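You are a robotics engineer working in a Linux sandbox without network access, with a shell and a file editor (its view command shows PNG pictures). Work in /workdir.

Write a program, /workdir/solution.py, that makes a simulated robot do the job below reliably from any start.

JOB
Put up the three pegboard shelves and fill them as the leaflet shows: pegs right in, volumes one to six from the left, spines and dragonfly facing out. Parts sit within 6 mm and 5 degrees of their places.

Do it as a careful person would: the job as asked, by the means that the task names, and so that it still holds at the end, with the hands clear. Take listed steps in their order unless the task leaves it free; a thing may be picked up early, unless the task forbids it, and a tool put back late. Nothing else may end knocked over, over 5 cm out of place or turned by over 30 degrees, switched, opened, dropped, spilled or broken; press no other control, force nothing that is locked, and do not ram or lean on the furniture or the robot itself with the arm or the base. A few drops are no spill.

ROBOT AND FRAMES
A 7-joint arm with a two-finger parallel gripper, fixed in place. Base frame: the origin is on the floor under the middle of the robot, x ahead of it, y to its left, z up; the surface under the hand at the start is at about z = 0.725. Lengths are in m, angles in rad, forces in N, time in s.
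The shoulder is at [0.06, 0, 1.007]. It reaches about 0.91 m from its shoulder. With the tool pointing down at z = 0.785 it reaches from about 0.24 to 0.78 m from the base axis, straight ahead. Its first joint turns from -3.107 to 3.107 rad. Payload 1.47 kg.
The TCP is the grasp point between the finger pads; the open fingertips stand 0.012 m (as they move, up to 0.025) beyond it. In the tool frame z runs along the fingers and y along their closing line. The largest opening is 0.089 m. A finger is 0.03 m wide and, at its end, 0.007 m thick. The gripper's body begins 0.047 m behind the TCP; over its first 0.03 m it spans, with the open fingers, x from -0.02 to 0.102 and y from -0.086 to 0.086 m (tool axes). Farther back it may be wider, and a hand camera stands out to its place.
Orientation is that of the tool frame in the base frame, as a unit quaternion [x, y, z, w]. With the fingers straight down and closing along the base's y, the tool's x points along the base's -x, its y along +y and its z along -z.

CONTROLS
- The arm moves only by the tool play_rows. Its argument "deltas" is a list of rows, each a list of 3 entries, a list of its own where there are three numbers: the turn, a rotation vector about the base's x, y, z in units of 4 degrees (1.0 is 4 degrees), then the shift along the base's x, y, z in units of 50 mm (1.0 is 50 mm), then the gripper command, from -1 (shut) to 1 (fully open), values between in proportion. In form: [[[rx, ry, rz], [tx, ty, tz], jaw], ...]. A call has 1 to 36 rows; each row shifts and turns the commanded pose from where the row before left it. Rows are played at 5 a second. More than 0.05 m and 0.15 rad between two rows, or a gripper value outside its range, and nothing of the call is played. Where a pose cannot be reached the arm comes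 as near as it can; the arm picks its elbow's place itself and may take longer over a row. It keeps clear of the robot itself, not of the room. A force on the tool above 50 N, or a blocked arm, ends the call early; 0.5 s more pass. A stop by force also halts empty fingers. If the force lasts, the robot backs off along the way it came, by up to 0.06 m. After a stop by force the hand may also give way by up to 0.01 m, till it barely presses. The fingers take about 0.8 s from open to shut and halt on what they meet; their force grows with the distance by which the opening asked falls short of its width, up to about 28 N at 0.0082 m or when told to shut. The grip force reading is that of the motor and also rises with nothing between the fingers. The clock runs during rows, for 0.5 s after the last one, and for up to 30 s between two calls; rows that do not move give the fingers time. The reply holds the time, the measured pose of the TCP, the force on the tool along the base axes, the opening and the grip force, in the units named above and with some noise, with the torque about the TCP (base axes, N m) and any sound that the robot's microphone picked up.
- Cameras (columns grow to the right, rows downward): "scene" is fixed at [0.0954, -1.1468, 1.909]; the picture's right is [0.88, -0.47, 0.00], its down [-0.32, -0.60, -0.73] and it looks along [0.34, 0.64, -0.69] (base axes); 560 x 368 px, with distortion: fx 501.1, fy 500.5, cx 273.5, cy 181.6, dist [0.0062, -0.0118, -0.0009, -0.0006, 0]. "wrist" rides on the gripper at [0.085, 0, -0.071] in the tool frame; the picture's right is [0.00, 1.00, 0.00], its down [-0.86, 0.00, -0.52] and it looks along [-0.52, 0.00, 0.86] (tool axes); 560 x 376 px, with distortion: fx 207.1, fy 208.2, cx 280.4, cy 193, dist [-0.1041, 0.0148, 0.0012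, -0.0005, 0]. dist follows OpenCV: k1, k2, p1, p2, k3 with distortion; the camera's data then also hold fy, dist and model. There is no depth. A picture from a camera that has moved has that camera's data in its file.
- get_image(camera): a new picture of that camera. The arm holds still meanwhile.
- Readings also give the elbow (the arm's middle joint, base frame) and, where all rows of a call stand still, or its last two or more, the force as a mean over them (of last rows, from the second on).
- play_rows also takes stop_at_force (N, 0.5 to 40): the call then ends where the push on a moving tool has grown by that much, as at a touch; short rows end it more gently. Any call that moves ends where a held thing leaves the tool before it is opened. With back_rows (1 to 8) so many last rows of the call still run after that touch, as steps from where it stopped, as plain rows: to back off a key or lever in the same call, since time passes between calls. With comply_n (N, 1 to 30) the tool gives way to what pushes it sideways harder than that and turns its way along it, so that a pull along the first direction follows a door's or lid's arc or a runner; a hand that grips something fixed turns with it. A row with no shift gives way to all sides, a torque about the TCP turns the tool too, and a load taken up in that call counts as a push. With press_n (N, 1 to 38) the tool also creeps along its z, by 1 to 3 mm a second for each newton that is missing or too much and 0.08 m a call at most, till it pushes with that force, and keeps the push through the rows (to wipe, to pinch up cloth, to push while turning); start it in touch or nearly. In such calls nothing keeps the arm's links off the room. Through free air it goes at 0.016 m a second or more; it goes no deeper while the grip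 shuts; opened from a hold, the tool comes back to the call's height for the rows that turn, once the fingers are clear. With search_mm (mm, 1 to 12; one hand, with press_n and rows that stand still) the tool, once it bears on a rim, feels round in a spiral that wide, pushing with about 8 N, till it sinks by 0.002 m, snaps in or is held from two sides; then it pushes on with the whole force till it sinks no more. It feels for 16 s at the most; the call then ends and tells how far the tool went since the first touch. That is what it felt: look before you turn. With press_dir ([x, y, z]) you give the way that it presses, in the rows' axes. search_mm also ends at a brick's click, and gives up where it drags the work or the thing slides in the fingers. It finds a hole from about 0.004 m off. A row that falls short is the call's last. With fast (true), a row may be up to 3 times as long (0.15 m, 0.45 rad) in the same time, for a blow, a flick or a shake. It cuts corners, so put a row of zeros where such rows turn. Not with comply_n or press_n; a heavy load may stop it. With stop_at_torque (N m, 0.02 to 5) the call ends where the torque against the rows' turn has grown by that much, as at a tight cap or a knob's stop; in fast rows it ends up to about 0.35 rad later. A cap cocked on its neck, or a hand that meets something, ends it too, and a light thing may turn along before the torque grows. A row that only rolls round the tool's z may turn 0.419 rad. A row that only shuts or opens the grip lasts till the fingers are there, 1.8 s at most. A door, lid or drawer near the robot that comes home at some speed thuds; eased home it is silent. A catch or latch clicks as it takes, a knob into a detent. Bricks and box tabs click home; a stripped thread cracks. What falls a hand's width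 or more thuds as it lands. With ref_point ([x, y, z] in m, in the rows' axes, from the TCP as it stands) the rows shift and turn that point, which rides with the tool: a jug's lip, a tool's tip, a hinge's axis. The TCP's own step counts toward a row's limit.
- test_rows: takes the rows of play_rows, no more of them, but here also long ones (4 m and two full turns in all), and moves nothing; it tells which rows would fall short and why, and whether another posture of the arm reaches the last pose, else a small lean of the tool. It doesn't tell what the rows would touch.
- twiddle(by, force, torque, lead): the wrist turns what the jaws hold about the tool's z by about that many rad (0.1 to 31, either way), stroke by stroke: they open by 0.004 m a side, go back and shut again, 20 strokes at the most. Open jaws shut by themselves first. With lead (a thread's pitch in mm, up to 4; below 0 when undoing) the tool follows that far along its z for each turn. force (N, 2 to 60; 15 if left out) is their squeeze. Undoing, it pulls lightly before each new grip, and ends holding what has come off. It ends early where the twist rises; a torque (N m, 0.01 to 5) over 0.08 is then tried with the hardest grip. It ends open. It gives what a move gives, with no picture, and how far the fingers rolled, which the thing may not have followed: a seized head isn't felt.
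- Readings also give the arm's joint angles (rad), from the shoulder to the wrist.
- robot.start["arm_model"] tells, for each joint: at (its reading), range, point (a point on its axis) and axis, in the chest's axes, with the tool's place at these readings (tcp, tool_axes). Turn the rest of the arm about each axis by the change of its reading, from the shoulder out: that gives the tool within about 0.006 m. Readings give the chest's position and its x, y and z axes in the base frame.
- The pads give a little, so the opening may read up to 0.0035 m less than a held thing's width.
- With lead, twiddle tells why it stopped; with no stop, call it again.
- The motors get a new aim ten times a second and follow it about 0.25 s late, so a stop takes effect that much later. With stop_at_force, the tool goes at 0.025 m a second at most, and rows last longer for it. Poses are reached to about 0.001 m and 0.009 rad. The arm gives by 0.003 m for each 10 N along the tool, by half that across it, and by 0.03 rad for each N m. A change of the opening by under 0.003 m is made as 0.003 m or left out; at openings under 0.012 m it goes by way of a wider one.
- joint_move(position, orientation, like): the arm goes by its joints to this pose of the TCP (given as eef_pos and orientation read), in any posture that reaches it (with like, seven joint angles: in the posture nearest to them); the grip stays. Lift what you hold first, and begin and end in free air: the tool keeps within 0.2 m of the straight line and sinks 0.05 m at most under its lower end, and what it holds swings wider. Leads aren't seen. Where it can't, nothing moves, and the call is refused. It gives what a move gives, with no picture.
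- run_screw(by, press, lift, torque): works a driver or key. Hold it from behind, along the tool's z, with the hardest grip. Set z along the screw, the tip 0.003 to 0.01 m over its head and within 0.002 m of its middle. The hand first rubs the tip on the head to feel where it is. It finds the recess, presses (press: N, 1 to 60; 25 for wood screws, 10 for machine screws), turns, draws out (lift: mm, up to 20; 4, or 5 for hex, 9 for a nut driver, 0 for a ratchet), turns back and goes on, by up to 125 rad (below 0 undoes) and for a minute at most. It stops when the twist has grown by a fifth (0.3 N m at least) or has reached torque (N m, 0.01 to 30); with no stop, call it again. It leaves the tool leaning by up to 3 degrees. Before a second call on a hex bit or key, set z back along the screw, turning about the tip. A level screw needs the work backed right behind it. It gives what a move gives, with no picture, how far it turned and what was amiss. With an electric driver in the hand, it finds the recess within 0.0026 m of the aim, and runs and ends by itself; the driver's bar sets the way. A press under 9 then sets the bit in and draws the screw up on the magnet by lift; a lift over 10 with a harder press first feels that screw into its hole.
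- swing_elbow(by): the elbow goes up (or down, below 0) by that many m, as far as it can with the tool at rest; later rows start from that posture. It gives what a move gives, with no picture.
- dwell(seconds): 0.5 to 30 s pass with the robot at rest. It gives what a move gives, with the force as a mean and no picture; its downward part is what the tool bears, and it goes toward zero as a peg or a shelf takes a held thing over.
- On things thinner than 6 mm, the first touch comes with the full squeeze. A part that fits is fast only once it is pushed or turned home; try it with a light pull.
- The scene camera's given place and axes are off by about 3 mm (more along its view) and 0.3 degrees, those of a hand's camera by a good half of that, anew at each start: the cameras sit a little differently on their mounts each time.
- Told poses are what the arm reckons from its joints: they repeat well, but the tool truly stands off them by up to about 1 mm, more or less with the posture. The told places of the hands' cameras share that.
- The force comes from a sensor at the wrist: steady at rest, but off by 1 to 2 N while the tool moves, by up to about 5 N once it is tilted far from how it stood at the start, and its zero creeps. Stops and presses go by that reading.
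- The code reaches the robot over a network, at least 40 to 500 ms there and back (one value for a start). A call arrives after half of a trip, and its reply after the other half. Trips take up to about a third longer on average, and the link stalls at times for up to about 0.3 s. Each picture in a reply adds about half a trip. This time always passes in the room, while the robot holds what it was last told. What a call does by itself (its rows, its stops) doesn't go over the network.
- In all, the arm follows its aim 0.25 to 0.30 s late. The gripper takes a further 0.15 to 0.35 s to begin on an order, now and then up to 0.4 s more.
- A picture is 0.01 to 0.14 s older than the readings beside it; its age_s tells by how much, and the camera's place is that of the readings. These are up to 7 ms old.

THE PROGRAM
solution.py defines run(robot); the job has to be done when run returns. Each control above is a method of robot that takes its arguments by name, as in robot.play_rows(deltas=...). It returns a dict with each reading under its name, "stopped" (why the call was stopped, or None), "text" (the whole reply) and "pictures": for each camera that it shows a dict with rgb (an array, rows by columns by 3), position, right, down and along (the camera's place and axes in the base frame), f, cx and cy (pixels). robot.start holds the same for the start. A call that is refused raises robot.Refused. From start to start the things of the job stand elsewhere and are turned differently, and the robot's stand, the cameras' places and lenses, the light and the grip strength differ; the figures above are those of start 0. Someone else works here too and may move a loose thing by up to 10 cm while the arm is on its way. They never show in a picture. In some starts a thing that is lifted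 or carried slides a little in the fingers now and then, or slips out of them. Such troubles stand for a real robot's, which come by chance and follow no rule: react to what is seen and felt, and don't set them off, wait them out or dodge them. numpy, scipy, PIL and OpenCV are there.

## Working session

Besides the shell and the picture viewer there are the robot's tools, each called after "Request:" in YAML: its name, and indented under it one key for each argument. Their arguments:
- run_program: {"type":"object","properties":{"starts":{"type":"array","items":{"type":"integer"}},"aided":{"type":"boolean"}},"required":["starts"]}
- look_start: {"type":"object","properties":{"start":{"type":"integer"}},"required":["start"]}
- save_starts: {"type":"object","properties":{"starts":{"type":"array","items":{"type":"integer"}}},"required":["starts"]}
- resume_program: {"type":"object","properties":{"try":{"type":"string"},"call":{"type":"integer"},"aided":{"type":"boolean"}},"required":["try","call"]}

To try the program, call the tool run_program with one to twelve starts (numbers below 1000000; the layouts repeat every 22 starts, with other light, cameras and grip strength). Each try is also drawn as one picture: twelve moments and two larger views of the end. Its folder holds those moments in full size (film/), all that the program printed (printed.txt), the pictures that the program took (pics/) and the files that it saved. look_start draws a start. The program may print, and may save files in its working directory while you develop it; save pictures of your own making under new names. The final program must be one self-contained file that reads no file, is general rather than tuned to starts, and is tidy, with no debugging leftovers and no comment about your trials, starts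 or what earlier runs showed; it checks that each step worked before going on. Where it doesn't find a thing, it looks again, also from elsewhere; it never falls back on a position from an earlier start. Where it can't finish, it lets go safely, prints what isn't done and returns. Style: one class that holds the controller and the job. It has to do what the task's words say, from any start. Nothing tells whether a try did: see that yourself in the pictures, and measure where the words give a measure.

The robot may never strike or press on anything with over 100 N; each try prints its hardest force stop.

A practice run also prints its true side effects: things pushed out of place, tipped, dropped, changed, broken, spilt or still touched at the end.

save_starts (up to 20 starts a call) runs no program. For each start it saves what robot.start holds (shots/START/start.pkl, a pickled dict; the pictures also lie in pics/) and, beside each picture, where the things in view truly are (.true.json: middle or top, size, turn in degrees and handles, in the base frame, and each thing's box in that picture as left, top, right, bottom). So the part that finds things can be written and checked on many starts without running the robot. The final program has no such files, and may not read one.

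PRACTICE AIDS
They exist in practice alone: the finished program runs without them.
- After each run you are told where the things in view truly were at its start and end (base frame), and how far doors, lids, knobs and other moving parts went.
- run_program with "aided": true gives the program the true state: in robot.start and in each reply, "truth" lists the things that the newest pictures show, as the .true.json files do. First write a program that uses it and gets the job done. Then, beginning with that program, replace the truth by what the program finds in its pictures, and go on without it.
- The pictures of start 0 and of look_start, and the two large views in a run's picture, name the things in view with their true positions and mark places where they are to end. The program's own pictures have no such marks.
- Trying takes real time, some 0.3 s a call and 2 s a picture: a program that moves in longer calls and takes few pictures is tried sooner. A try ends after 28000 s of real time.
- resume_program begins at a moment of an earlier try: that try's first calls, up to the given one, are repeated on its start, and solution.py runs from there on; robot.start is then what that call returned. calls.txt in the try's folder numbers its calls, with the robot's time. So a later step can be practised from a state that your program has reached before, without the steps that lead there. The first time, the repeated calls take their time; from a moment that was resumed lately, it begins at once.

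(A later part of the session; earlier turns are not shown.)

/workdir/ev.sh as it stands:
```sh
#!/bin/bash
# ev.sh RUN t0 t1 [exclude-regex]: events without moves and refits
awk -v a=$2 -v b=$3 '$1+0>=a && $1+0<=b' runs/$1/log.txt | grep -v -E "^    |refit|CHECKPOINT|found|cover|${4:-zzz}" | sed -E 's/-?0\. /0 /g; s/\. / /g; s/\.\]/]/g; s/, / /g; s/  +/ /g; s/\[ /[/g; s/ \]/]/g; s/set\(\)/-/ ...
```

```bash
cd /workdir && ./ev.sh 025_start0 4850 5200 'released|track|grip|learn|AUDIT|sighted' 150 | head -20; echo; ./ev.sh 025_start3 3855 6200 'released|track|grip|learn|sighted|SEEK|^[0-9.]* tip|route|refused|AUDIT|None$' 130 | head -90
```

```text
4854.3 FOUND frame [0.462 -0.027 0.745] up [-0.98 -0.01 0.21] 0.56 [0.9 1 0 0 0] 
4854.3 plan frame (- 1.7 [0.778 0.271] '' [0.0 0.0 0.0] 'straight' [0.0 0.0 1.0] 0.016 [-11.0 -0.0 3.0] [-0.41 -0.13 -0.9])
4891.1 SLID frame 1 0.44 0.61 [2 0 -1 0 -2 0] 
4909.6 INSPECT frame [0.7 -0.7 0 0 0 0.3] True 
4909.6 plan vase (- 3.5 [0.758 0.201] '' [0.0 0.0 0.0] 'straight' [0.0 0.0 1.0] 0.016 [-4.0 0.0 46.0] [0.52 -0.56 -0.64])
4959.6 INSPECT vase [3.1 -1.7 0 0 0 0.3]  
4959.6 plan vase (- 2.7 [0.758 0.201] '' [0.0 0.0 0.0] 'straight' [0.0 0.0 1.0] 0.016 [-4.0 0.0 46.0] [0.79 0.01 -0.62])
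5000.5 INSPECT vase [2.2 0.2 0 0 0 0.1] True 
5039.0 INSPECT right bookend [-0.2 -2.8 0 0 0 0.2] True  small [-3 -3 0.1] yaw 0 tilt 2
5068.5 INSPECT right bookend [0 -2.7 0 0 0 0.2] True  small [-3 -3 0.1] yaw 0 tilt 2

3855.2 FOUND volume 4 [0.64 0.125 0.736] up [0 1 0] 0.66 [0.98 1 0 0 1]  cream [0.5 1 0] yaw 0 tilt 90
3855.2 loose volume 4  ({'vase'} np.float64(2.1))
3855.2 plan vase (- 3.1 [0.344 -0.541] 'aside' [0.0 0.0 0.0] 'straight' [0.0 0.0 1.0] 0.016 [-0.0 0.0 48.0] [0.0 0.0 -1.0])
3920.6 loose volume 4  (- np.float64(1.6))
3971.2 REMEASURE volume 4 [12 -10 0 0 0 -3] up [0 1 0] 0.54  cream [1.1 1.3 0] yaw -4 tilt 90
3971.2 loose volume 4  (- np.float64(0.6))
4029.6 REMEASURE volume 4 [4 5 -5 2 -2 1] up [-0.02 1 -0.04] 0.15  cream [-0.5 0.5 4.6] yaw 29 tilt 90
4029.6 TROUBLE the volume 4 is not where it was left
4207.8 FOUND volume 4 [0.347 -0.086 0.736] up [0 1 0] 0.66 [1 1 0 0 1]  cream [1.1 0.4 0] yaw 30 tilt 90
4207.8 loose volume 4  (- np.float64(1.4))
4254.6 REMEASURE volume 4 [11 13 0 0 0 2] up [0 1 0] 0.65  cream [1.4 0.5 0] yaw -2 tilt 90
4254.6 plan volume 4 (- 11.0 [0.585 0.269] 'aside' [-40.0 0.0 0.0] 'straight' [0.0 0.0 1.0] 0.031 [-25.0 0.0 79.0] [0.76 0.05 -0.6
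4289.4 TROUBLE the fingers did not get hold of the volume 4
4319.9 loose volume 4  (- np.float64(1.1))
4370.4 REMEASURE volume 4 [15 -1 0 0 0 0] up [0 1 0] 0.61  cream [1.4 0 0] yaw 0 tilt 90
4370.4 plan volume 4 (- 5.9 [0.585 0.269] 'aside' [-40.0 0.0 0.0] 'straight' [0.0 0.0 1.0] 0.043 [0.0 0.0 65.0] [0.77 0.0 -0.64])
4437.9 REMEASURE volume 4 [-4 5 0 0 0 0] up [0 0 1] 0.59  cream [0.1 -0.4 0] yaw 0 tilt 0
4437.9 plan volume 4 (- 5.7 [0.728 -0.113] '' [0.0 0.0 0.0] 'straight' [0.0 0.0 1.0] 0.016 [-40.0 0.0 34.0] [0.44 0.23 -0.87])
4489.7 INSPECT volume 4 [-34 0.8 0 0 0 0.1]   red p [0.4 24.5 0.1] yaw 0 tilt 2
4505.9 pushed volume 4 [0.2 0.1 0.6 -0.7 -0.1 0.3]
4516.5 INSPECT volume 4 [-2.6 0.4 0 0 0 0.1] True  cream [-1.6 1.5 0.1] yaw 0 tilt 2
4516.5 plan volume 5 (- 5.5 [0.72 -0.136] '' [0.0 0.0 0.0] 'straight' [0.0 0.0 1.0] 0.016 [-40.0 0.0 34.0] [0.26 -0.43 -0.87])
4580.3 plan volume 5 (- 5.2 [0.72 -0.136] '' [0.0 0.0 0.0] 'straight' [0.0 0.0 1.0] 0.016 [-40.0 0.0 34.0] [0.33 -0.37 -0.87])
4636.1 INSPECT volume 5 [-41 0.3 0 0 0 0.5]   cream [-1.6 24.7 0.1] yaw 0 tilt 2
4651.6 pushed volume 5 [-0.9 0.5 -0.1 0.4 -0.1 -0.1]
4666.7 INSPECT volume 5 [-4.3 0 0 0 0 -0.3]   teal [-2.6 0.7 0.1] yaw 0 tilt 2
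4680.8 pushed volume 5 [-0.4 -0.3 0.5 0.1 0 0]
4692.6 INSPECT volume 5 [-4 -0.2 0 0 0 -0.3]   teal [-2.6 0.7 0.1] yaw 0 tilt 2
4705.0 pushed volume 5 [0.1 0.1 0.1 0 0.1 0.1]
4716.1 INSPECT volume 5 [-3.1 -0.1 0 0 0 -0.3] True  teal [-1.6 0.7 0.1] yaw 0 tilt 2
4716.1 plan volume 6 (- 5.9 [0.72 -0.159] '' [0.0 0.0 0.0] 'straight' [0.0 0.0 1.0] 0.016 [-40.0 0.0 34.0] [0.15 -0.48 -0.87])
4753.1 TROUBLE dropped volume 6
4796.9 FOUND volume 6 [0.643 -0.146 0.771] up [-0.27 -0.96 0.12] 0.6 [1 1 0 0 0]  brown [0.8 0.3 0.3] yaw -26 tilt 83
4796.9 plan volume 6 ({'volume 2'} 20.1 [0.72 -0.159] '' [0.0 0.0 0.0] 'straight' [0.0 0.0 1.0] 0.006 [-40.0 0.0 34.0] [0.65 -0.72
4796.9 plan volume 6 ({'volume 2'} 16.5 [0.344 -0.691] 'aside' [0.0 0.0 0.0] 'straight' [0.0 0.0 1.0] 0.006 [-40.0 0.0 34.0] [0.65
4796.9 loose volume 6  (- np.float64(0.9))
4861.4 REMEASURE volume 6 [-3 -4 -1 -4 1 -1] up [-0.28 -0.96 0.05] 0.57  brown [-0.1 0.8 1] yaw -13 tilt 87
4861.4 plan volume 6 ({'volume 2'} 19.0 [0.344 -0.691] 'aside' [0.0 0.0 0.0] 'straight' [0.0 0.0 1.0] 0.01 [-44.0 0.0 34.0] [0.79 
4861.4 loose volume 6  (- np.float64(0.9))
4912.2 REMEASURE volume 6 [-2 -1 0 -1 0 -2] up [-0.28 -0.96 0.04] 0.57  brown [-0.4 0.9 1.2] yaw -10 tilt 87
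4912.2 plan volume 6 ({'volume 2'} 21.7 [0.374 -0.721] 'aside' [0.0 0.0 10.0] 'straight' [0.0 0.0 1.0] 0.015 [-45.0 0.0 0.0] [0.89
4912.2 loose volume 6  (- np.float64(0.9))
4974.0 REMEASURE volume 6 [-1 -1 0 0 0 -2] up [-0.28 -0.96 0.04] 0.56  brown [-1 0.4 0.1] yaw -9 tilt 87
4974.0 plan volume 6 ({'volume 2'} 21.9 [0.374 -0.721] 'aside' [0.0 0.0 10.0] 'straight' [0.0 0.0 1.0] 0.015 [-45.0 0.0 0.0] [0.9 
4974.0 loose volume 6  (- np.float64(0.9))
5034.1 REMEASURE volume 6 [-1 -1 0 0 0 -2] up [-0.28 -0.96 0.04] 0.54  brown [-0.3 0.6 0.5] yaw -8 tilt 88
5034.1 plan volume 6 ({'volume 2'} 22.0 [0.374 -0.721] 'aside' [0.0 0.0 10.0] 'straight' [0.0 0.0 1.0] 0.015 [-45.0 0.0 0.0] [0.9 
5034.1 loose volume 6  (- np.float64(0.9))
5093.6 REMEASURE volume 6 [-2 0 0 0 0 -2] up [-0.27 -0.96 0.04] 0.54  brown [-0.4 1 0.8] yaw -9 tilt 88
5093.6 plan volume 6 ({'volume 2'} 21.9 [0.374 -0.721] 'aside' [0.0 0.0 10.0] 'straight' [0.0 0.0 1.0] 0.015 [-45.0 0.0 0.0] [0.9 
5093.6 loose volume 6  (- np.float64(0.9))
5147.4 REMEASURE volume 6 [-1 -1 0 0 0 -2] up [-0.28 -0.96 0.04] 0.57  brown [-0.4 1 0.6] yaw -9 tilt 87
5147.4 plan volume 6 ({'volume 2'} 22.2 [0.374 -0.721] 'aside' [0.0 0.0 10.0] 'straight' [0.0 0.0 1.0] 0.015 [-45.0 0.0 0.0] [0.9 
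5147.4 loose volume 6  (- np.float64(0.9))
5202.7 REMEASURE volume 6 [-1 -1 0 0 0 -2] up [-0.28 -0.96 0.04] 0.56  brown [-0.3 0.7 0.5] yaw -10 tilt 87
5202.7 plan volume 6 ({'volume 2'} 21.8 [0.374 -0.721] 'aside' [0.0 0.0 10.0] 'straight' [0.0 0.0 1.0] 0.015 [-45.0 0.0 0.0] [0.9 
5202.7 loose volume 6  (- np.float64(0.9))
5258.5 REMEASURE volume 6 [0 0 -1 0 0 -2] up [-0.27 -0.96 0.04] 0.53  brown [-0.6 0.5 1.1] yaw -10 tilt 87
5258.5 TROUBLE there is no way to take the volume 6 to its place
5286.5 plan volume 6 ({'volume 2'} 22.7 [0.374 -0.721] 'aside' [0.0 0.0 10.0] 'straight' [0.0 0.0 1.0] 0.015 [-45.0 0.0 0.0] [0.9 
5286.5 loose volume 6  ({'volume 2'} np.float64(1.9))
5286.5 TROUBLE there is no way to take the volume 6 to its place
5338.6 plan volume 6 ({'volume 2'} 22.1 [0.254 -0.54] 'aside' [0.0 0.0 10.0] 'straight' [0.0 0.0 1.0] 0.015 [-45.0 0.0 0.0] [0.9 -
5338.6 loose volume 6  ({'volume 2'} np.float64(1.8))
5338.6 TROUBLE there is no way to take the volume 6 to its place
5393.6 plan volume 6 ({'volume 2'} 22.6 [0.374 -0.721] 'aside' [0.0 0.0 10.0] 'straight' [0.0 0.0 1.0] 0.015 [-45.0 0.0 0.0] [0.9 
5393.6 loose volume 6  ({'volume 2'} np.float64(1.8))
5393.6 TROUBLE there is no way to take the volume 6 to its place
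5437.1 plan right bookend (- 20.2 [0.761 -0.221] '' [0.0 0.0 26.0] 'slanted' [-0.0 -0.0 1.0] 0.039 [17.0 -1.0 -6.0] [0.92 0.1 -0.3
5487.7 TROUBLE dropped right bookend
5562.9 FOUND right bookend [0.644 -0.31 0.745] up [0 1 0] 0.46 [1 1 0 0 1]  small [7.3 0.4 -6] yaw 0 tilt 107
5562.9 plan right bookend (- 8.2 [0.555 0.269] 'aside' [0.0 0.0 0.0] 'straight' [0.0 0.0 1.0] 0.01 [-0.0 20.0 14.0] [0.7 -0.06 -0.
5628.5 REMEASURE right bookend [4 -9 10 -16 16 1] up [0.36 0.1 0.93] 0.3  small [-1.2 3.3 -10.4] yaw 0 tilt 0
5628.5 TROUBLE the right bookend is not where it was left
5671.1 FOUND right bookend [0.558 0.264 0.765] up [0 0 1] 0.45 [1 1 0 0 1]  small [0.5 0.4 0] yaw 1 tilt 0
5671.1 plan right bookend (- 3.2 [0.615 0.239] 'aside' [0.0 0.0 0.0] 'straight' [0.0 0.0 1.0] 0.016 [0.0 -4.0 5.0] [-0.0 -0.0 -1.0
5737.2 REMEASURE right bookend [-1 1 0 0 0 -0] up [0 0 1] 0.43  small [-0.1 0.6 0] yaw 0 tilt 0
5737.2 plan right bookend (- 5.8 [0.761 -0.221] '' [0.0 0.0 0.0] 'straight' [-0.0 -0.0 1.0] 0.016 [17.0 -1.0 -6.0] [0.76 0.32 -0.5
5803.4 INSPECT right bookend [1.8 -29.4 0 0 0 0]   small [2.5 -28.1 0.1] yaw 0 tilt 2
5820.2 pushed right bookend [1 0.1 0.1 0 0.3 -0.1]
5832.9 INSPECT right bookend [1.2 -2.3 0 0 0 1.5] True  small [1.5 -1.1 0.1] yaw 2 tilt 2
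5832.9 plan plant (- 1.6 [0.761 -0.341] '' [0.0 0.0 -80.0] 'straight' [0.0 0.0 1.0] 0.016 [-7.0 0.0 2.0] [-0.45 -0.5 -0.74])
5888.1 INSPECT plant [0 0.1 0 0 0 -0.1] True 
5888.1 plan frame (- 4.5 [0.777 0.169] '' [0.0 0.0 0.0] 'straight' [0.0 0.0 1.0] 0.016 [-5.0 0.0 16.0] [-0.09 0.78 -0.62])
5923.4 TROUBLE dropped frame
5958.1 FOUND frame [0.726 0.152 0.951] up [0.03 0 1] 0.62 [1 1 0 0 1] 
5958.1 plan frame (- 2.6 [0.777 0.169] '' [0.0 0.0 0.0] 'straight' [0.0 0.0 1.0] 0.016 [-5.0 0.0 2.0] [0.81 -0.03 -0.59])
6005.4 INSPECT frame [1.2 0 0 0 0 0.4] True 
6005.4 plan vase (- 4.7 [0.756 0.099] '' [0.0 0.0 0.0] 'straight' [0.0 0.0 1.0] 0.016 [-4.0 0.0 46.0] [0.35 -0.68 -0.64])
6079.7 INSPECT vase [1.2 0 0 0 0 0.2] True 
```

View /workdir/runs/025_start3/film.png

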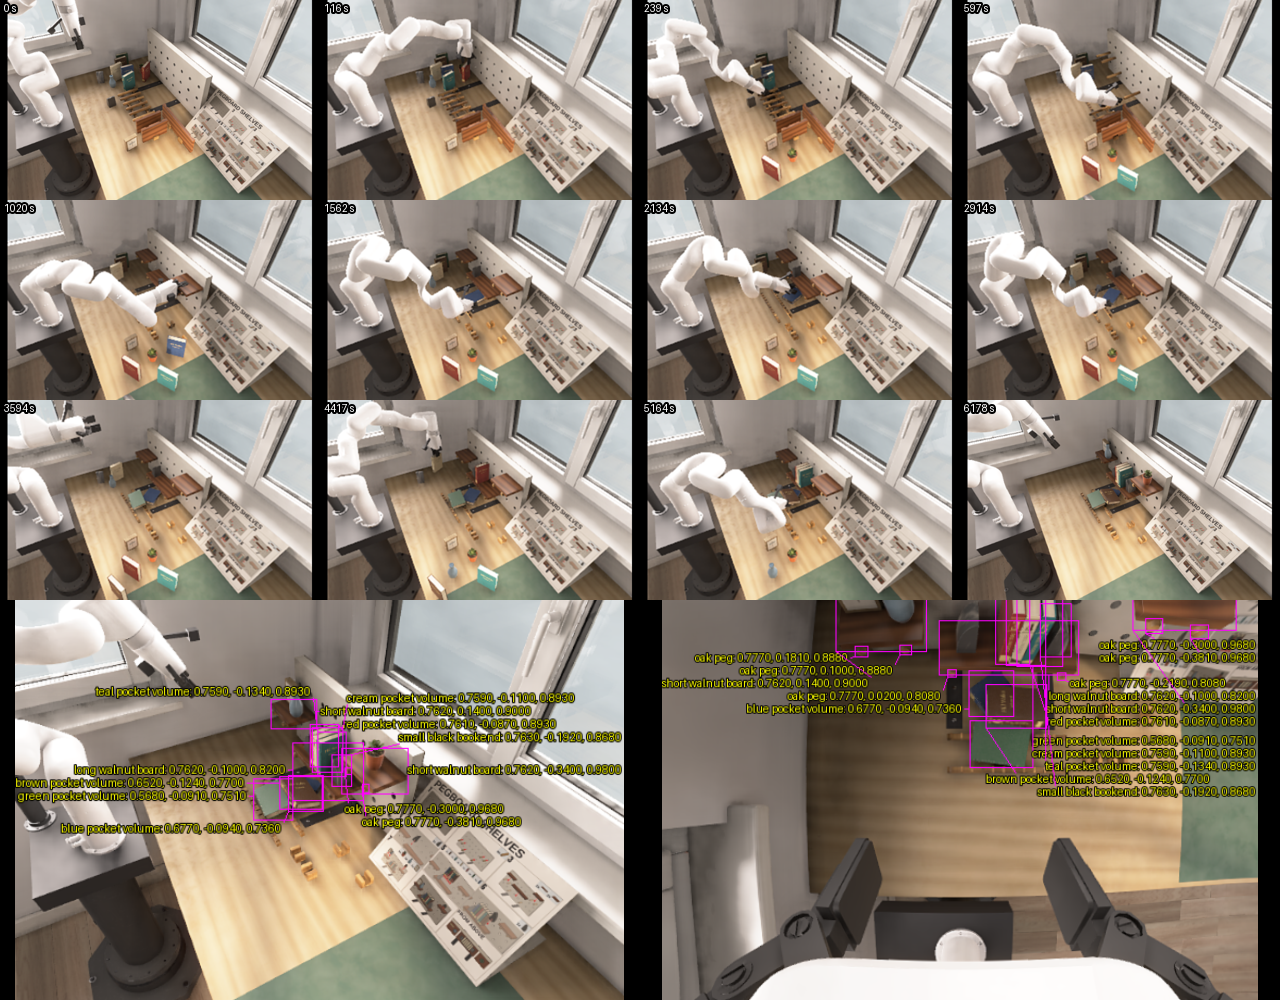

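```bash
cd /workdir; cat resume.py x_mu.py build.py; cat src/d_seek.py
```

```text
"""python resume.py RUNFOLDER LABEL[#n] [extra code file]: builds solution.py that starts from a checkpoint; prints the call number"""
import sys,pickle,base64,re,subprocess,zlib
run,label=sys.argv[1:3]
n=0
if '#' in label: label,n=label.split('#'); n=int(n)
S=[]
with open(f'runs/{run}/states.pkl','rb') as f:
    while True:
        try: S.append(pickle.load(f))
        except EOFError: break
t,_,state=[x for x in S if x[1]==label][n]
for th in state['things']: th.shape=None
blob=base64.b64encode(zlib.compress(pickle.dumps(state))).decode()
extra=open(sys.argv[3]).read() if len(sys.argv)>3 else 'def go(job):\n    job.work()\n'
open('tmp/tail.py','w').write(f'''

{extra}

def run(robot):
    import pickle, base64, zlib
    np.set_printoptions(suppress=True, linewidth=200)
    job = ShelfJob.__new__(ShelfJob)
    job.__dict__.update(pickle.loads(zlib.decompress(base64.b64decode({blob!r}))))
    job.robot, job.masks = robot, {{}}
    for thing in job.things:
        thing.shape = KINDS[thing.kind]
    job.note(robot.play_rows(deltas=[job.row()]))
    go(job)
''')
subprocess.run(['python','build.py','tmp/tail.py'])
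print('time',t)
lines=open(f'runs/{run}/calls.txt').read().splitlines()
print('call',[l for l in lines if float(l.split()[1])<=t+0.3][-1])


def go(job):
    job.survey()
    book = min((t for t in job.things if t.kind == 'book'), key=lambda t: job.plan_aside(t).cost)
    spots = [Record(T=shift(0.42, -0.55, TABLE + 0.065) @ turn(EZ * -np.pi / 2), cost=0.0, spare=True)]
    job.transfer(book, lambda: job.cheapest(book, job.picks(book, False), spots))
    # topple toward +x
    T = slant(0, -np.pi / 2); T[:3, 3] = (0.42 - 0.035, -0.55, TABLE + 0.135)
    job.set_jaws(0)
    job.go_to_start([moved(T, z=0.08), T], book)
    job.move(T); job.move(moved(T, x=0.05), step=0.004); job.move(moved(T, z=0.1))
    book.T = shift(0.42 + 0.011 + 0.065, -0.55, TABLE + 0.011) @ turn(EY * np.pi / 2) @ turn(EZ * -np.pi / 2)
    job.set_jaws(OPENING)
    views = job.views_of(book.T[:3, 3], 0.25, ((0, 5), (50, 30)))
    job.refit(book, views, 0.02, 10 * DEG)
    book.T = job.refit(book, views, 0.02, 10 * DEG).T
    job.flat = book.name
    job.checkpoint('flat')


def run(robot):
    np.set_printoptions(suppress=True, linewidth=200)
    go(ShelfJob(robot))
import dev,sys,re
s=dev.source()
if len(sys.argv)>1 and sys.argv[1]=='final':
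    s=''.join(l for l in s.splitlines(True) if not l.rstrip().endswith('#D'))
    s=re.sub(r'\n{4,}','\n\n\n',s)
elif len(sys.argv)>1: s+=open(sys.argv[1]).read()
compile(s,'solution.py','exec'); open('/workdir/solution.py','w').write(s); print(len(s.splitlines()),'lines')
    # --------------------------------------------- looking for parts in any pose

    def edge_volume(self, views, corner, cells, screens):
        """For each of the lines and each voxel, how strongly the views show an edge there that runs that way."""
        axes = [corner[k] + VOXEL * np.arange(cells[k], dtype=np.float32) for k in (2, 1, 0)]
        voxels = np.stack(np.meshgrid(*axes, indexing='ij')[::-1], -1)
        coarse = voxels[2::5, 2::5, 2::5]
        parent = np.arange(coarse[..., 0].size).reshape(coarse.shape[:3]).repeat(5, 0).repeat(5, 1).repeat(5, 2).ravel()
        found, total = np.zeros((len(LINES), parent.size), np.uint16), np.ones(parent.size, np.uint16)
        voxels, coarse = voxels.reshape(-1, 3), coarse.reshape(-1, 1, 3)
        for view in views:
            gx, gy = (layer / view.layers[0] for layer in view.layers[1:])
            double = (gy * gy - gx * gx).sum(2) - 2j * (gx * gy).sum(2)
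            strength = np.sqrt(np.abs(double))
            double *= np.sqrt(strength / (strength + 0.04)) / (strength ** 2 + 1e-9)
            maps = np.maximum((double[..., None] * np.exp(-2j * np.pi * np.arange(12) / 12)).real, 0).astype(np.float32) ** 2
            maps = cv2.dilate(maps, np.ones((3, 3)))
            maps = (np.maximum(maps - 0.6 * cv2.blur(maps, (25, 25)), 0) * 255).astype(np.uint8)
            u, v = np.clip(self.project(view, voxels) + 0.5, 0, np.array(maps.shape[1::-1]) - 1).astype(int).T
            shown = np.nonzero(view.free[v, u] & (np.linalg.norm(voxels - view.T[:3, 3], axis=1)
                                                  < self.ranges(view, screens)[v, u] - VOXEL))[0]
            run = self.project(view, coarse + LINES * MM) - self.project(view, coarse)
            bins = np.round(np.arctan2(run[..., 1], run[..., 0]) * 12 / np.pi).astype(np.int8).T % 12
            first, block = ((v * maps.shape[1] + u) * 12)[shown], parent[shown]
            for sums, line in zip(found, bins):
                sums[shown] += maps.ravel()[first + line[block]]
            total[shown] += 1
        return (found // total).astype(np.uint8).reshape(len(LINES), *cells[::-1])

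    def volume_spots(self, kind, volume, corner, leanings, count):
        """The poses at which a kind's edges, as they show from above, meet the most in an edge volume.

        Each leaning is a direction that points down, with the heights of the lowest point to be tried.
        """
        edges, radius = KINDS[kind].edges, np.linalg.norm(KINDS[kind].half)
        pad = int(radius / VOXEL) + 2
        windows = np.lib.stride_tricks.sliding_window_view(
            np.pad(volume, ((0, 0), (0, 2 * pad), (pad, pad), (pad, pad))), volume.shape[2:], (2, 3))
        best, which, poses = np.zeros(volume.shape[2:], np.float32), np.zeros(volume.shape[2:], int), []
        for down, heights in leanings:
            lean = attitude(down)
            shown, along = showing(edges, -down, 0.2)
            some = np.nonzero(shown)[0][np.linspace(0, shown.sum() - 1, min(shown.sum(), 48)).astype(int)]
            lean[2, 3] = (edges[:, :3] @ down).max()
            still = kind in ROUND and abs(down[2]) > 0.999
            for yaw in np.arange(0, 2 * np.pi, 7 if still else max(0.009 / radius, 5 * DEG)):
                T = turn(EZ * yaw) @ lean
                x, y, z = np.round(carried(T, edges[some, :3]) / VOXEL).astype(int).T
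                line = np.abs(along[some] @ T[:3, :3].T @ LINES.T).argmax(1)
                for level in np.round(np.array(heights) / VOXEL).astype(int):
                    score = windows[line, z + level, y + pad, x + pad].sum(0, np.uint16) / np.float32(255 * (len(some) + 6))
                    which[score > best] = len(poses)
                    np.maximum(best, score, out=best)
                    poses.append(moved(T, z=level * VOXEL))
        return [moved(poses[which[j, i]], corner + VOXEL * np.array([i, j, 0])) for j, i in self.summits(best, 5, count)]

    def sightings(self, thing, views, floor, extent):
        """Fits of a thing in any pose on or above an area of a floor; the best come first, and no two are alike."""
        kind, screens = thing.kind, self.world(thing).boxes[1:]
        cells = np.ceil(np.r_[2 * np.array(extent), 0.135] / VOXEL / 5).astype(int) * 5
        corner = floor[:3, 3] - np.r_[extent, 0]
        volume = self.edge_volume(views, corner, cells, screens)
        stances = [down for down in STANCES[kind] if kind not in SLABS or down.min() < 0]
        low = [down for down in downs(kind) if np.abs(down) @ thing.shape.half < thing.shape.half.min() + 0.02]
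        found, kept = [], []
        for moves, count, leanings in (
                (self.flat_moves(0.005, 5 * DEG), 12, [(down, [0]) for down in stances]),
                (ALL_MOVES, 12, [(down, np.arange(0.008, 0.11, 0.006)) for down in stances]),
                (ALL_MOVES, 16, [(down, [0]) for down in downs(kind)] + [(down, [0.008, 0.016]) for down in low])):
            found += [self.rated(thing, self.fit(thing.shape.edges, T, views, screens, moves).T, views, floor)
                      for T in self.volume_spots(kind, volume, corner, leanings, count)]
        for fit in sorted(found, key=lambda fit: -fit.merit):
            if all(np.linalg.norm((fit.T - other.T)[:3, 3]) > 0.02 for other in kept):
                kept.append(fit)
        return kept

    @staticmethod
    def rested(thing, T, floor):
        """A pose set square on a floor if it is nearly so, and whether it was; a round thing is rolled so that y is level."""
        T = inverse(floor) @ T
        if thing.kind == 'peg':
            T = T @ turn(EX * np.arctan2(-T[2, 1], T[2, 2]))
        elif thing.kind in ROUND:
            T = T @ turn(EZ * np.arctan2(-T[2, 1], -T[2, 0]))
        down = T[:3, :3] @ max(STANCES[thing.kind], key=lambda down: -T[2, :3] @ down)
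        level = shift(T[:3, 3]) @ attitude(down) @ shift(-T[:3, 3]) @ T
        lowest = carried(level, thing.shape.edges[:, :3])[:, 2].min()
        resting = -down[2] > np.cos(2 * DEG + 0.002 / thing.shape.half.max()) and abs(lowest) < 0.003
        return floor @ (moved(level, z=-lowest) if resting else T), resting

    def rated(self, thing, T, views, floor):
        """A thing's fit at about a pose, with a merit that also counts its colours and how it meets the room."""
        boxes = self.world(thing).boxes
        T, resting = self.rested(thing, T, floor)
        fit = self.fit(thing.shape.edges, T, views, boxes[1:], self.flat_moves(0.001, DEG), scales=(1.0,))
        inside = np.einsum('bji,bnj->bni', boxes[:, :3, :3], carried(fit.T, thing.shape.edges[:, :3]) - boxes[:, None, :3, 3])
        depth = (boxes[:, None, 3, :3] - np.abs(inside)).min(2).max(0)
        looks = self.looks_of(thing.kind, fit.T, views, boxes[1:])
        fit.parts = (self.likeness(thing.kind, looks), self.cover_likeness(thing, looks), np.mean(depth > 0.005), depth.max(), resting)  #D
        fit.merit = (fit.score * self.likeness(thing.kind, looks) * self.cover_likeness(thing, looks)
                     * np.exp(-8 * np.mean(depth > 0.005) - 100 * max(-0.004 - depth.max(), 0)) + 0.03 * resting)
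        return fit

    @staticmethod
    def cover_likeness(thing, looks):
        """How well the tint of the covers suits a volume, from 0 to 1."""
        sides = [looks[side] for side in ('left', 'right') if side in looks and not np.isnan(looks[side][0])]
        if not sides:
            return 0.8 if thing.kind == 'book' else 1.0
        seen, known = np.mean(sides, axis=0), COVERS[thing.name]
        seen, known = seen - seen.mean(), known - known.mean()
        miss = np.linalg.norm(seen - known * np.clip(seen @ known / (known @ known), 0.4, 1.4))
        return float(np.clip(1.4 - 4 * miss, 0.2, 1))

    def print_evidence(self, thing, T, views, screens):
        """How well the prints that show bear out a pose: above 0 if they do, below if they do not."""
        total, sign = 0.0, -1 if thing.name == PALE_VOLUME else 1
        for on, beside, normal, contrast in thing.shape.marks:
            found, weights = 0.0, 1e-6
            for view in views:
                way = view.T[:3, 3] - carried(T, on.mean(0))
                inked, plain = (self.colour_of(carried(T, points), T[:3, :3] @ normal, [view], screens) for points in (on, beside))
                if len(inked) + len(plain) > 0.9 * (len(on) + len(beside)):
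                    weight = (0.3 * way @ T[:3, :3] @ normal / (way @ way)) ** 2
                    found, weights = found + weight * sign * (inked.mean() - plain.mean()) / contrast, weights + weight
            total += (np.clip(found / weights, -1, 1) - 0.5) * min(weights / 0.3, 1)
        return total

    def right_way_round(self, thing, T, views):
        """Of the half turns that keep a thing's outline, the one that its edges and its prints bear out best."""
        screens = self.world(thing).boxes[1:]

        def merit(T):
            return (self.fit(thing.shape.edges, T, views, screens, self.flat_moves(0.001, 0), scales=(1.0,)).score
                    + 0.15 * self.print_evidence(thing, T, views, screens)
                    - 0.004 * np.linalg.norm(twist_between(thing.last, T)[3:]))

        return max((T @ flip for flip in FLIPS), key=merit) if thing.kind in SLABS else T

    def polished(self, thing, T, views, floor):
        """The best fit of a thing near a pose, which may be well off along one of its axes or the wrong way round."""
        edges, screens = thing.shape.edges, self.world(thing).boxes[1:]
        best = self.fit(edges, T, views, screens, ALL_MOVES)
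        for moves in [np.r_[axis * 0.022, 0, 0, 0][None] for axis in T[:3, :3].T] + [ALL_MOVES * 1.5, ALL_MOVES * 0.5]:
            best = max(best, self.fit(edges, best.T, views, screens, moves, ALL_MOVES[3:] * 0.3 * (len(moves) == 1)),
                       key=lambda fit: fit.score)
        return self.rated(thing, self.right_way_round(thing, best.T, views), views, floor)

    def haunts(self, point):
        """The areas in which to look for what was last at a point, the likeliest first, as floor and half sizes."""
        x, y, _ = carried(inverse(self.board), point) / MM
        middles = [(np.clip(x, -480, -100), np.clip(y, -800, 330))]
        middles += sorted(itertools.product((-450, -130), (-800, -430, -60, 300)),
                          key=lambda middle: np.hypot(middle[0] - x, middle[1] - y))
        found = [(self.board @ shift(x * MM, y * MM), (0.24, 0.24)) for x, y in middles]
        for shelf in self.shelves():
            offset = carried(inverse(shelf.T), point)
            gap = (np.abs(offset) - shelf.shape.half)[:2].max()
            found.insert(len(found) if gap > 0.12 or offset[2] < 0 else int(gap > 0),
                         (shelf.T @ shift(z=0.008), shelf.shape.half[:2] + 0.04))
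        return found

    def look_over(self, floor):
        """Pictures of an area from all sides. Whatever they do not show at its known pose counts as lost."""
        self.set_jaws(OPENING)
        point = floor[:3, 3] + 0.02 * EZ
        views = (self.views_of(point, 0.36, TABLE_SIDES) if floor[2, 3] < TABLE + 0.01
                 else self.views_of(point, 0.28, SHELF_SIDES, heading(self.board)))
        for thing in self.things:
            if thing.T is not None and np.linalg.norm(thing.T[:3, 3] - point) < 0.3 and not (
                    thing.kind in HOLDERS and thing.placed):
                fit = self.refit(thing, views)
                if fit.count > 150 and fit.score < 0.25:
                    self.lose(thing, thing.T)
                elif fit.count > 150 and np.linalg.norm((fit.T - thing.T)[:3, 3]) > 0.003:
                    thing.T, thing.placed = fit.T, False
        return views

    def close_views(self, thing, T):
        self.set_jaws(OPENING)
        return self.views_of(T[:3, 3], 0.19 + 0.4 * thing.shape.half.max(), CLOSE_SIDES)

    def seek(self, thing):
        """Looks for a lost thing, first round where it was last known, and measures it from near by."""
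        best = Record(merit=0.0)
        self.log('SEEK', thing.name, thing.last[:3, 3].round(3))  #D
        for count, (floor, extent) in enumerate(self.haunts(thing.last[:3, 3])):
            views = self.look_over(floor)
            for fit in self.sightings(thing, views, floor, extent)[:2] if views else ():
                if best.merit < 0.45 and fit.merit > max(0.24, best.merit - 0.05):
                    self.log('sighted', fit.T[:3, 3].round(3), round(fit.merit, 2), round(fit.score, 2))  #D
                    fit = self.polished(thing, fit.T, views + self.close_views(thing, fit.T), floor)
                    best = max(best, fit, key=lambda fit: fit.merit)
            if best.merit > max(0.45 - 0.015 * count, 0.33):
                break
        if best.merit < 0.25:
            thing.setbacks += SETBACKS // 2
            raise RuntimeError(f'the {thing.name} was not found')
        thing.T, thing.movable, thing.unsure = best.T, True, True
        thing.placed = thing.kind != 'peg' and self.fault(thing) < 0.7
        self.log('FOUND', thing.name, best.T[:3, 3].round(3), 'up', best.T[2, :3].round(2), round(best.merit, 2), np.round(best.parts, 2), self.truly(best.T, thing))  #D
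        self.checkpoint('sought ' + thing.name)  #D

    def remeasure(self, thing):
        """Measures anew, in all its freedoms, a thing that may not lie quite as it is thought to."""
        views, floor, thing.last = self.close_views(thing, thing.T), self.floor_under(thing.T[:3, 3]), thing.T
        seeds = thing.T, self.refit(thing, views, 0.022, 14 * DEG).T
        best = max((self.polished(thing, T, views, floor) for T in seeds), key=lambda fit: fit.merit)
        self.log('REMEASURE', thing.name, (twist_between(thing.T, best.T) * ([1000] * 3 + [57.3] * 3)).round(), 'up', best.T[2, :3].round(2), round(best.merit, 2), self.truly(best.T, thing))  #D
        if best.merit < 0.4:
            self.lose(thing, thing.T)
            raise RuntimeError(f'the {thing.name} is not where it was left')
        thing.T = best.T
```

```bash
cd /workdir && cat src/f_plan.py
```

```text
    # ---------------------------------------------------------------- planning

    def on_board(self, T, x=0.0, y=0.0, z=0.0):
        """The pose shifted along the pegboard's axes."""
        return moved(T, self.board[:3, :3] @ (x, y, z))

    def stretch(self, T):
        """How far the wrist is from the shoulder."""
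        return np.linalg.norm(carried(T, -WRIST * EZ) - self.points[1])

    @staticmethod
    def foot(thing, T):
        """The point under a thing's middle at the height of its lowest edge."""
        return np.r_[T[:2, 3], T[2, 3] + (thing.shape.edges[:, :3] @ T[2, :3]).min()]

    def shelved(self, thing, T):
        """Whether a thing at T is up at the pegboard, and not on the table."""
        return self.foot(thing, T)[2] > TABLE + 0.06 and carried(inverse(self.board), T[:3, 3])[0] > -0.125

    def ways(self, thing, T, at, style='straight'):
        """The tool's ways to its pose at a thing at T, with the thing and without it; each is far, near and at."""
        def path(*offsets):
            return [self.on_board(at, *offset) for offset in offsets] + [at]

        def along_pads(way):
            return moved(at, unit(way - at[:3, 1] * (way @ at[:3, 1])) * 0.066)

        back, out = -at[:3, 2], -self.board[:3, 0]
        if not self.shelved(thing, T):
            foot = self.foot(thing, T)
            aside, lift = {'straight': (0 * EZ, 0.05 * EZ), 'drawn out': (0.14 * out, 0.11 * out + 0.02 * EZ),
                           'slanted': (0.12 * unit(back * (1, 1, 0)), 0.05 * unit(back + 0.3 * EZ))}[style]
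            high = moved(raised(shift(foot + 0.06 * EZ), TABLE + 0.165), aside)
            for lean in np.arange(0, 37, 6) * DEG:
                far = high @ turn(np.cross(unit(foot - self.points[1]), EZ) * lean) @ shift(-foot) @ at
                if self.stretch(far) < EASY_REACH:
                    break
            return [far, moved(at, lift), at], [far, along_pads(back if style == 'drawn out' else lift), at]
        if thing.kind == 'peg':
            return (path((-0.14, 0, max(0.0, CRUISE - at[2, 3])), (-0.056, 0, 0)),
                    path((-0.09, 0, 0.06), (-0.045, 0, 0.03)))
        if thing.kind.endswith('board'):
            over = max(0.03, 0.98 - at[2, 3])
            return path((-0.13, 0, over), (-0.02, 0, 0.025)), path((-0.1, 0, over / 2), (-0.07, 0, 0))
        side = -0.007 * (thing.kind == 'book' and abs(at[2, 1]) < 0.1)
        return (path((-0.12, side, 0.06), (0, side, 0.03)),
                [self.on_board(at, -0.11, 0, 0.077), along_pads(out + 0.7 * EZ), at])

    @staticmethod
    def squared(T, pick):
        """Where a thing at T will stand once the fingers have shut on it."""
        return T @ pick.lean

    def pick_ways(self, thing, pick):
        T = self.squared(thing.T, pick)
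        return (self.ways(thing, T, T @ pick.hold.T, pick.style)[0],
                self.ways(thing, T, thing.T @ pick.entry, pick.style)[1])

    def new_pick(self, hold, lean, entry, width, cost):
        return Record(hold=hold, lean=lean, entry=entry, width=width, cost=cost, blockers=set(),
                      checks=[self.check_grasp, self.check_pick, self.check_arm])

    def pinches(self, thing, final):
        """The holds within reach on a thing as it stands, each with the turn that suits the thing to it and a cost."""
        count, T = SYMMETRY.get(thing.kind, 1), thing.T
        floor = self.foot(thing, T)[2] if self.shelved(thing, T) and thing.kind != 'peg' else TABLE
        for hold, k in itertools.product(grasps(thing.kind, final), range(count)):
            flip = turn(EZ * 2 * np.pi * k / count)
            at, cost = T @ flip @ hold.T, hold.cost
            level = abs(at[2, 1]) < 0.5
            sunk = max(0.0, floor + 0.003 - (at[2, 3] + 0.024 * at[2, 2] - 0.0155 * abs(at[2, 0]))) * level
            if at[2, 2] > 0.1 or sunk > (0.012 if final else 0.016) or self.stretch(at) > FULL_REACH + 0.04:
                continue
            if not final:
                cost += 0.8 * (1 + at[2, 2]) * level + 10 * np.linalg.norm(carried(at, PAD * EZ)[:2] - T[:2, 3])
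            for more in (0, 0.009) if level and not final and T[2, 2] < 0.99 else (0,):
                lifted = inverse(T @ flip) @ moved(at, z=sunk + more)
                if not more or (np.abs(carried(lifted, 0.011 * EZ)) < thing.shape.half).all():
                    yield Record(T=lifted, width=hold.width) if sunk + more else hold, flip, cost + 50 * sunk + 120 * more

    def picks(self, thing, final):
        """The ways to take a thing that are within reach, not yet checked for room."""
        T, found = thing.T, []
        twists = [np.multiply(twist, way * DEG) for twist in TWISTS.get(thing.kind, ()) for way in (1, -1)]
        for hold, flip, cost in self.pinches(thing, final):
            at = T @ flip @ hold.T
            found.append(self.new_pick(hold, flip, flip @ hold.T, hold.width, cost))
            pad, ahead = shift(carried(at, PAD * EZ)), np.cross(at[:3, 1], EZ)
            for yaw, tip in twists if np.abs(T[2, :3]).max() > 0.99 and abs(at[2, 1]) < 0.1 else ():
                lean = (inverse(T) @ pad @ turn(EZ * yaw) @ turn(ahead * np.sign(ahead @ T[:3, 3]) * tip)
                        @ inverse(pad) @ T @ flip)
                found.append(self.new_pick(hold, lean, lean @ hold.T, hold.width + 0.05 * np.hypot(yaw, tip),
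                                           cost + 1 + 7 * abs(yaw) + 20 * abs(tip)))
        for scoop in scoops(thing.kind) if thing.kind in SLABS and not final else ():
            if T[2, :3] @ scoop.up > 0.7 and (T @ scoop.entry)[2, 2] < 0.1:
                found.append(self.new_pick(scoop.hold, scoop.lean, scoop.entry, scoop.width, scoop.cost))
        return found

    def load_clash(self, thing, path, hold, world):
        load = posed(inverse(hold.T), thing.shape.box)
        need = np.minimum(self.leeway(posed(path[2], load), world, 0.0), -0.002)
        far_off = np.linalg.norm((path[1] - path[2])[:3, 3]) > 0.08
        return self.judge(posed(self.swept(path[:2 + far_off]), load), world, need)[0]

    def check_grasp(self, thing, pick, world):
        at = thing.T @ pick.entry
        pick.blockers = {None} if self.stretch(at) > FULL_REACH else self.hand_clash(
            [at], min(pick.width + ROOMS[-1], OPENING), world)[0]

    def check_pick(self, thing, pick, world):
        """Gives a pick the path and the opening that meet the least."""
        rated = []
        for (fee, pick.style), room in itertools.product(self.styles(thing), ROOMS):
            loaded, empty = self.pick_ways(thing, pick)
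            if abs((empty[1] - empty[2])[:3, 3] @ empty[2][:3, 2]) < 0.01:
                continue
            opening = min(pick.width + room, OPENING)
            touched, near = self.hand_clash(empty + loaded[2:], opening, world)
            touched |= self.hand_clash(loaded, pick.hold.width, world)[0] | self.load_clash(thing, loaded, pick.hold, world)
            rated.append(Record(cost=pick.cost + 0.5 * near + fee + 150 * (ROOMS[0] - room), blockers=touched,
                                style=pick.style, opening=opening, path=empty + loaded[::-1]))
            if not touched:
                break
        vars(pick).update(vars(min(rated, key=self.price, default=Record(blockers={None}))))

    def styles(self, thing):
        """The ways in which a thing may be lifted, with their fees."""
        if self.shelved(thing, thing.T):
            return [(0, 'straight')]
        close = carried(inverse(self.board), thing.T[:3, 3])[0] > -0.2
        return [(0, 'straight'), (0.5, 'slanted')] + [(2, 'drawn out')] * int(close)

    @staticmethod
    def release_width(thing, width):
        return min(width + (0.022 if thing.kind.endswith('board') else 0.013), OPENING)

    def check_place(self, thing, place, world):
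        """Gives a place its path, and finds what stands in that."""
        at = place.T @ place.hold.T
        if at[2, 2] > 0.1 or self.stretch(at) > FULL_REACH:
            place.blockers = {None}
            return
        loaded, empty = self.ways(thing, place.T, at)
        place.path = loaded + empty[1::-1]
        touched, near = self.hand_clash(place.path, self.release_width(thing, place.hold.width), world)
        place.blockers = touched | self.load_clash(thing, loaded, place.hold, world)
        place.cost += 0.5 * near
        if place.blockers and place.spare:
            place.blockers = {None}

    def check_arm(self, thing, option, world):
        """Adds what the arm makes of an option's path."""
        touched, cost, option.q = (self.postures(option.path, world) or [({None}, 0.0, None)])[0]
        option.blockers = option.blockers | touched
        option.cost += 0.5 * cost

    def check_carry(self, thing, plan, world):
        """Joins a plan's pick and place by a route on which rows can carry the thing, or at a fee by joint moves."""
        hold, rated = plan.pick.hold, [Record(path=plan.pick.path, q=plan.pick.q, blockers=set(), cost=9.0)]
        boxes = np.concatenate([hand_boxes(hold.width), posed(inverse(hold.T), thing.shape.box)])
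        for route in itertools.islice(self.routes(plan.pick.path[-1], plan.place.path[0], boxes, world), 3):
            path = plan.pick.path + route + plan.place.path
            for touched, cost, q in self.postures(path, world)[:1]:
                rated.append(Record(path=path, q=q, blockers=touched, cost=0.5 * cost))
            if self.price(rated[-1]) < 1.2:
                break
        vars(plan).update(vars(min(rated, key=self.price)))

    @staticmethod
    def imagining(thing, T, planner):
        """What a planner makes of a thing at another pose."""
        here, thing.T = thing.T, T
        plan, thing.T = planner(thing), here
        return plan

    def check_onward(self, thing, plan, world):
        """Rules out a plan after which the thing could not be taken straight to its place."""
        target = plan.targets[0]
        if not hasattr(target, 'serves'):
            onward = self.imagining(thing, target.T, self.plan_final)
            target.serves = bool(onward) and not onward.pick.blockers
        if not target.serves:
            plan.blockers = {None}

    @staticmethod
    def price(*options, guess=0.9):
        """The options' costs, with a guess for the checks still to come and a fee for each thing in the way."""
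        blockers = set().union(*(option.blockers for option in options))
        if None in blockers:
            return np.inf
        return 10 * len(blockers) + sum(option.cost + guess * len(getattr(option, 'checks', ())) for option in options)

    def suiting(self, hold, targets):
        """The targets at which a hold has the tool point down, and hardly back toward the robot."""
        at = np.array([target.T for target in targets]).reshape(-1, 4, 4) @ hold.T
        outward = (at[:, :2, 2] * unit(at[:, :2, 3] - self.points[0, :2])).sum(1)
        return list(itertools.compress(targets, (at[:, 2, 2] < 0.1) & (outward > -0.55)))

    def cheapest(self, thing, picks, targets, checks=()):
        """The best plan from one of the picks to one of the targets.

        Each is checked only as far as is needed, and the longer that takes, the more those count that are nearly checked.
        """
        world, places, queue, order, effort = self.world(thing), {}, [], itertools.count(), 0

        def price(plan):
            return self.price(plan, plan.pick, plan.place, guess=0.9 * (1 + effort // 50))

        def enter(plan):
            if price(plan) < np.inf:
                heapq.heappush(queue, (price(plan), next(order), plan))

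        def propose(pick, targets):
            while targets:
                place = places.setdefault((id(pick.hold), len(targets)), Record(
                    **vars(targets[0]), hold=pick.hold, blockers=set(), checks=[self.check_place, self.check_arm]))
                if None not in place.blockers:
                    return enter(Record(pick=pick, place=place, targets=targets, fresh=True, cost=0.0, blockers=set(),
                                        checks=[self.check_carry, *checks]))
                targets = targets[1:]

        suited = {key: self.suiting(hold, targets) for key, hold in {id(pick.hold): pick.hold for pick in picks}.items()}
        for pick in picks:
            propose(pick, suited[id(pick.hold)])
        while queue and effort < 400:
            known, _, plan = heapq.heappop(queue)
            part = max(plan.pick, plan.place, key=lambda option: len(option.checks))
            part = part if part.checks else plan
            if price(plan) < known + 1e-6:
                if not part.checks:
                    plan.blockers = plan.blockers | plan.pick.blockers | plan.place.blockers
                    plan.cost = known
                    return plan
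                effort += (part is plan) * 3 + (len(part.checks) == 1)
                part.checks.pop(0)(thing, part, world)
            if plan.fresh and (len(plan.pick.checks) < 2 or None in plan.place.blockers):
                plan.fresh = False
                propose(plan.pick, plan.targets[1:])
            enter(plan)
        return None

    def final_targets(self, thing):
        """A thing's place, and the spots from which it can be pushed there."""
        return [Record(T=self.on_board(thing.goal, x * MM) @ shift(y=y * MM), cost=cost, spare=False)
                for x, y, cost in ((0, 0, 0), *STANDOFFS.get(thing.kind, ()))]

    def plan_final(self, thing):
        return self.cheapest(thing, self.picks(thing, True), self.final_targets(thing))

    def room_for(self, *options):
        """The boxes that the hand and the arm sweep on the options' paths."""
        swept = []
        for option in options:
            swept += [posed(self.swept(option.path, 0.04), hand_boxes(0.05)),
                      self.arm_boxes(self.follow(option.q[None], option.path)[0][0, ::2])]
        return np.concatenate([boxes.reshape(-1, 4, 4) for boxes in swept])

    def free_spots(self, thing, stance, yaws, keep_free=(), count=30):
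        """Targets on the table, away from the work, its edge and other things, with the stance turned to the robot."""
        places = grid_mm(np.arange(-560, -170, 30), np.arange(-800, 380, 30), [-self.foot(thing, stance)[2] / MM])
        spots = carried(self.board, places)
        away = spots[:, :2] - self.points[0, :2]
        reach, others, found = np.linalg.norm(away, axis=1), self.world(thing).boxes[1:], []
        for yaw, fee in yaws.items():
            poses = np.tile(stance, (len(spots), 1, 1))
            bearings = np.arctan2(away[:, 1], away[:, 0]) + yaw * DEG
            poses[:, :3, :3] = Rotation.from_rotvec(np.outer(bearings, EZ)).as_matrix() @ stance[:3, :3]
            poses[:, :3, 3] = spots
            boxes = posed(shift(z=0.001) @ poses, thing.shape.box)[:, 0]
            room = box_gaps(others, boxes, 0.07)
            inside = places[:, 0] - np.abs(self.board[:3, 0] @ poses[:, :3, :3]) @ thing.shape.half - TABLE_EDGE
            fine = (0.27 < reach) & (reach < 0.8) & (room > 0.035) & (inside > 0.02)
            for swept in keep_free:
                fine &= box_gaps(swept, boxes, 0.02) > 0.015
            costs = (fee + 50 * (0.07 - room) + 2 * (places[:, 1] > -0.4) + 6 * np.abs(reach - 0.6)
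                     + 25 * np.maximum(0.12 - inside, 0))
            kept = []
            for k in np.nonzero(fine)[0][np.argsort(costs[fine])]:
                if len(kept) < count and np.linalg.norm(spots[kept] - spots[k], axis=1).min(initial=1) > 0.055:
                    kept.append(k)
            found += [Record(T=poses[k], spare=True, cost=costs[k]) for k in kept]
        return sorted(found, key=lambda spot: spot.cost)

    def spare_targets(self, thing, keep_free=()):
        """Lists of free spots with their fees: upright and turned to the robot, turned otherwise, in other stances."""
        upright = turn(EZ * (heading(thing.goal) - heading(self.board))) @ thing.shape.rest
        facing = (0, 30, -30, 60, -60, 90) if thing.kind.endswith('board') else (0,)
        yield 0, self.free_spots(thing, upright, {yaw: abs(yaw) / 90 for yaw in facing}, keep_free)
        yaws = {yaw: abs(yaw) / 180 for yaw in range(-135, 181, 45)}
        yield 5, self.free_spots(thing, upright, yaws, keep_free, 5)
        for fee, stances in STOPOVERS.get(thing.kind, {}).items():
            spots = [spot for down in stances for spot in self.free_spots(thing, attitude(down), yaws, keep_free, 4)]
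            yield fee, sorted(spots, key=lambda spot: spot.cost)

    def plan_aside(self, thing, for_regrip=False, keep_free=()):
        """A plan to stand a thing on a free spot; for a regrip, on one from which it can go on toward its place."""
        best, picks = None, self.picks(thing, False)
        for fee, spots in self.spare_targets(thing, keep_free):
            if best and best.cost < fee + 14:
                break
            picks = [pick for pick in picks if None not in pick.blockers]
            plan = self.cheapest(thing, picks, spots, [self.check_onward] * (for_regrip and not fee))
            if plan and not (best and best.cost < plan.cost + fee):
                best, plan.cost = plan, plan.cost + fee
        return best

    def plan_push(self, thing, T, way):
        """A path on which the shut fingertips push a thing, low down, along one of the pegboard's axes to T."""
        world, half, along = self.world(thing), thing.shape.half, self.board[:3, :3] @ way
        travel = max(0.0, (T[:3, 3] - thing.T[:3, 3]) @ along)
        height = 0.0 if half[2] < 0.02 else (0.02 if way[0] else 0.016) - half[2]
        point = T[:3, 3] - along * (half @ np.abs(way)) + T[:3, 2] * height
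        if thing.kind == 'book':
            point -= self.board[:3, 1] * 0.003 * way[0]
        options = []
        for tilt, yaw, roll in itertools.product((57, 48, 67), way[1] * np.array([25, 15, 40]) if way[1] else (0,),
                                                 (0,) if thing.kind == 'peg' else (90, -90)):
            at = slant(tilt * DEG, heading(self.board) + yaw * DEG) @ turn(EZ * roll * DEG)
            tips = corners(boxes_mm((-15.5, 15.5, -7.5, 7.5, 25, 25))[0]) @ at[:3, :3].T
            at[:3, 3] = point - tips[tips @ along > (tips @ along).max() - 0.002].mean(0)
            near = moved(at, -along * (travel + 0.012))
            path = [moved(near @ shift(z=-0.11), z=0.02), near, at]
            touched, cost = self.hand_clash(path[:2] + [moved(at, -along * 0.007)], 0.0, world)
            options.append(Record(path=path, blockers=touched, cost=0.3 * cost + abs(tilt - 57) / 20))
            if None not in touched:
                self.check_arm(thing, options[-1], world)
                if self.price(options[-1]) < 1.5:
                    break
        return min(options, key=self.price)
```

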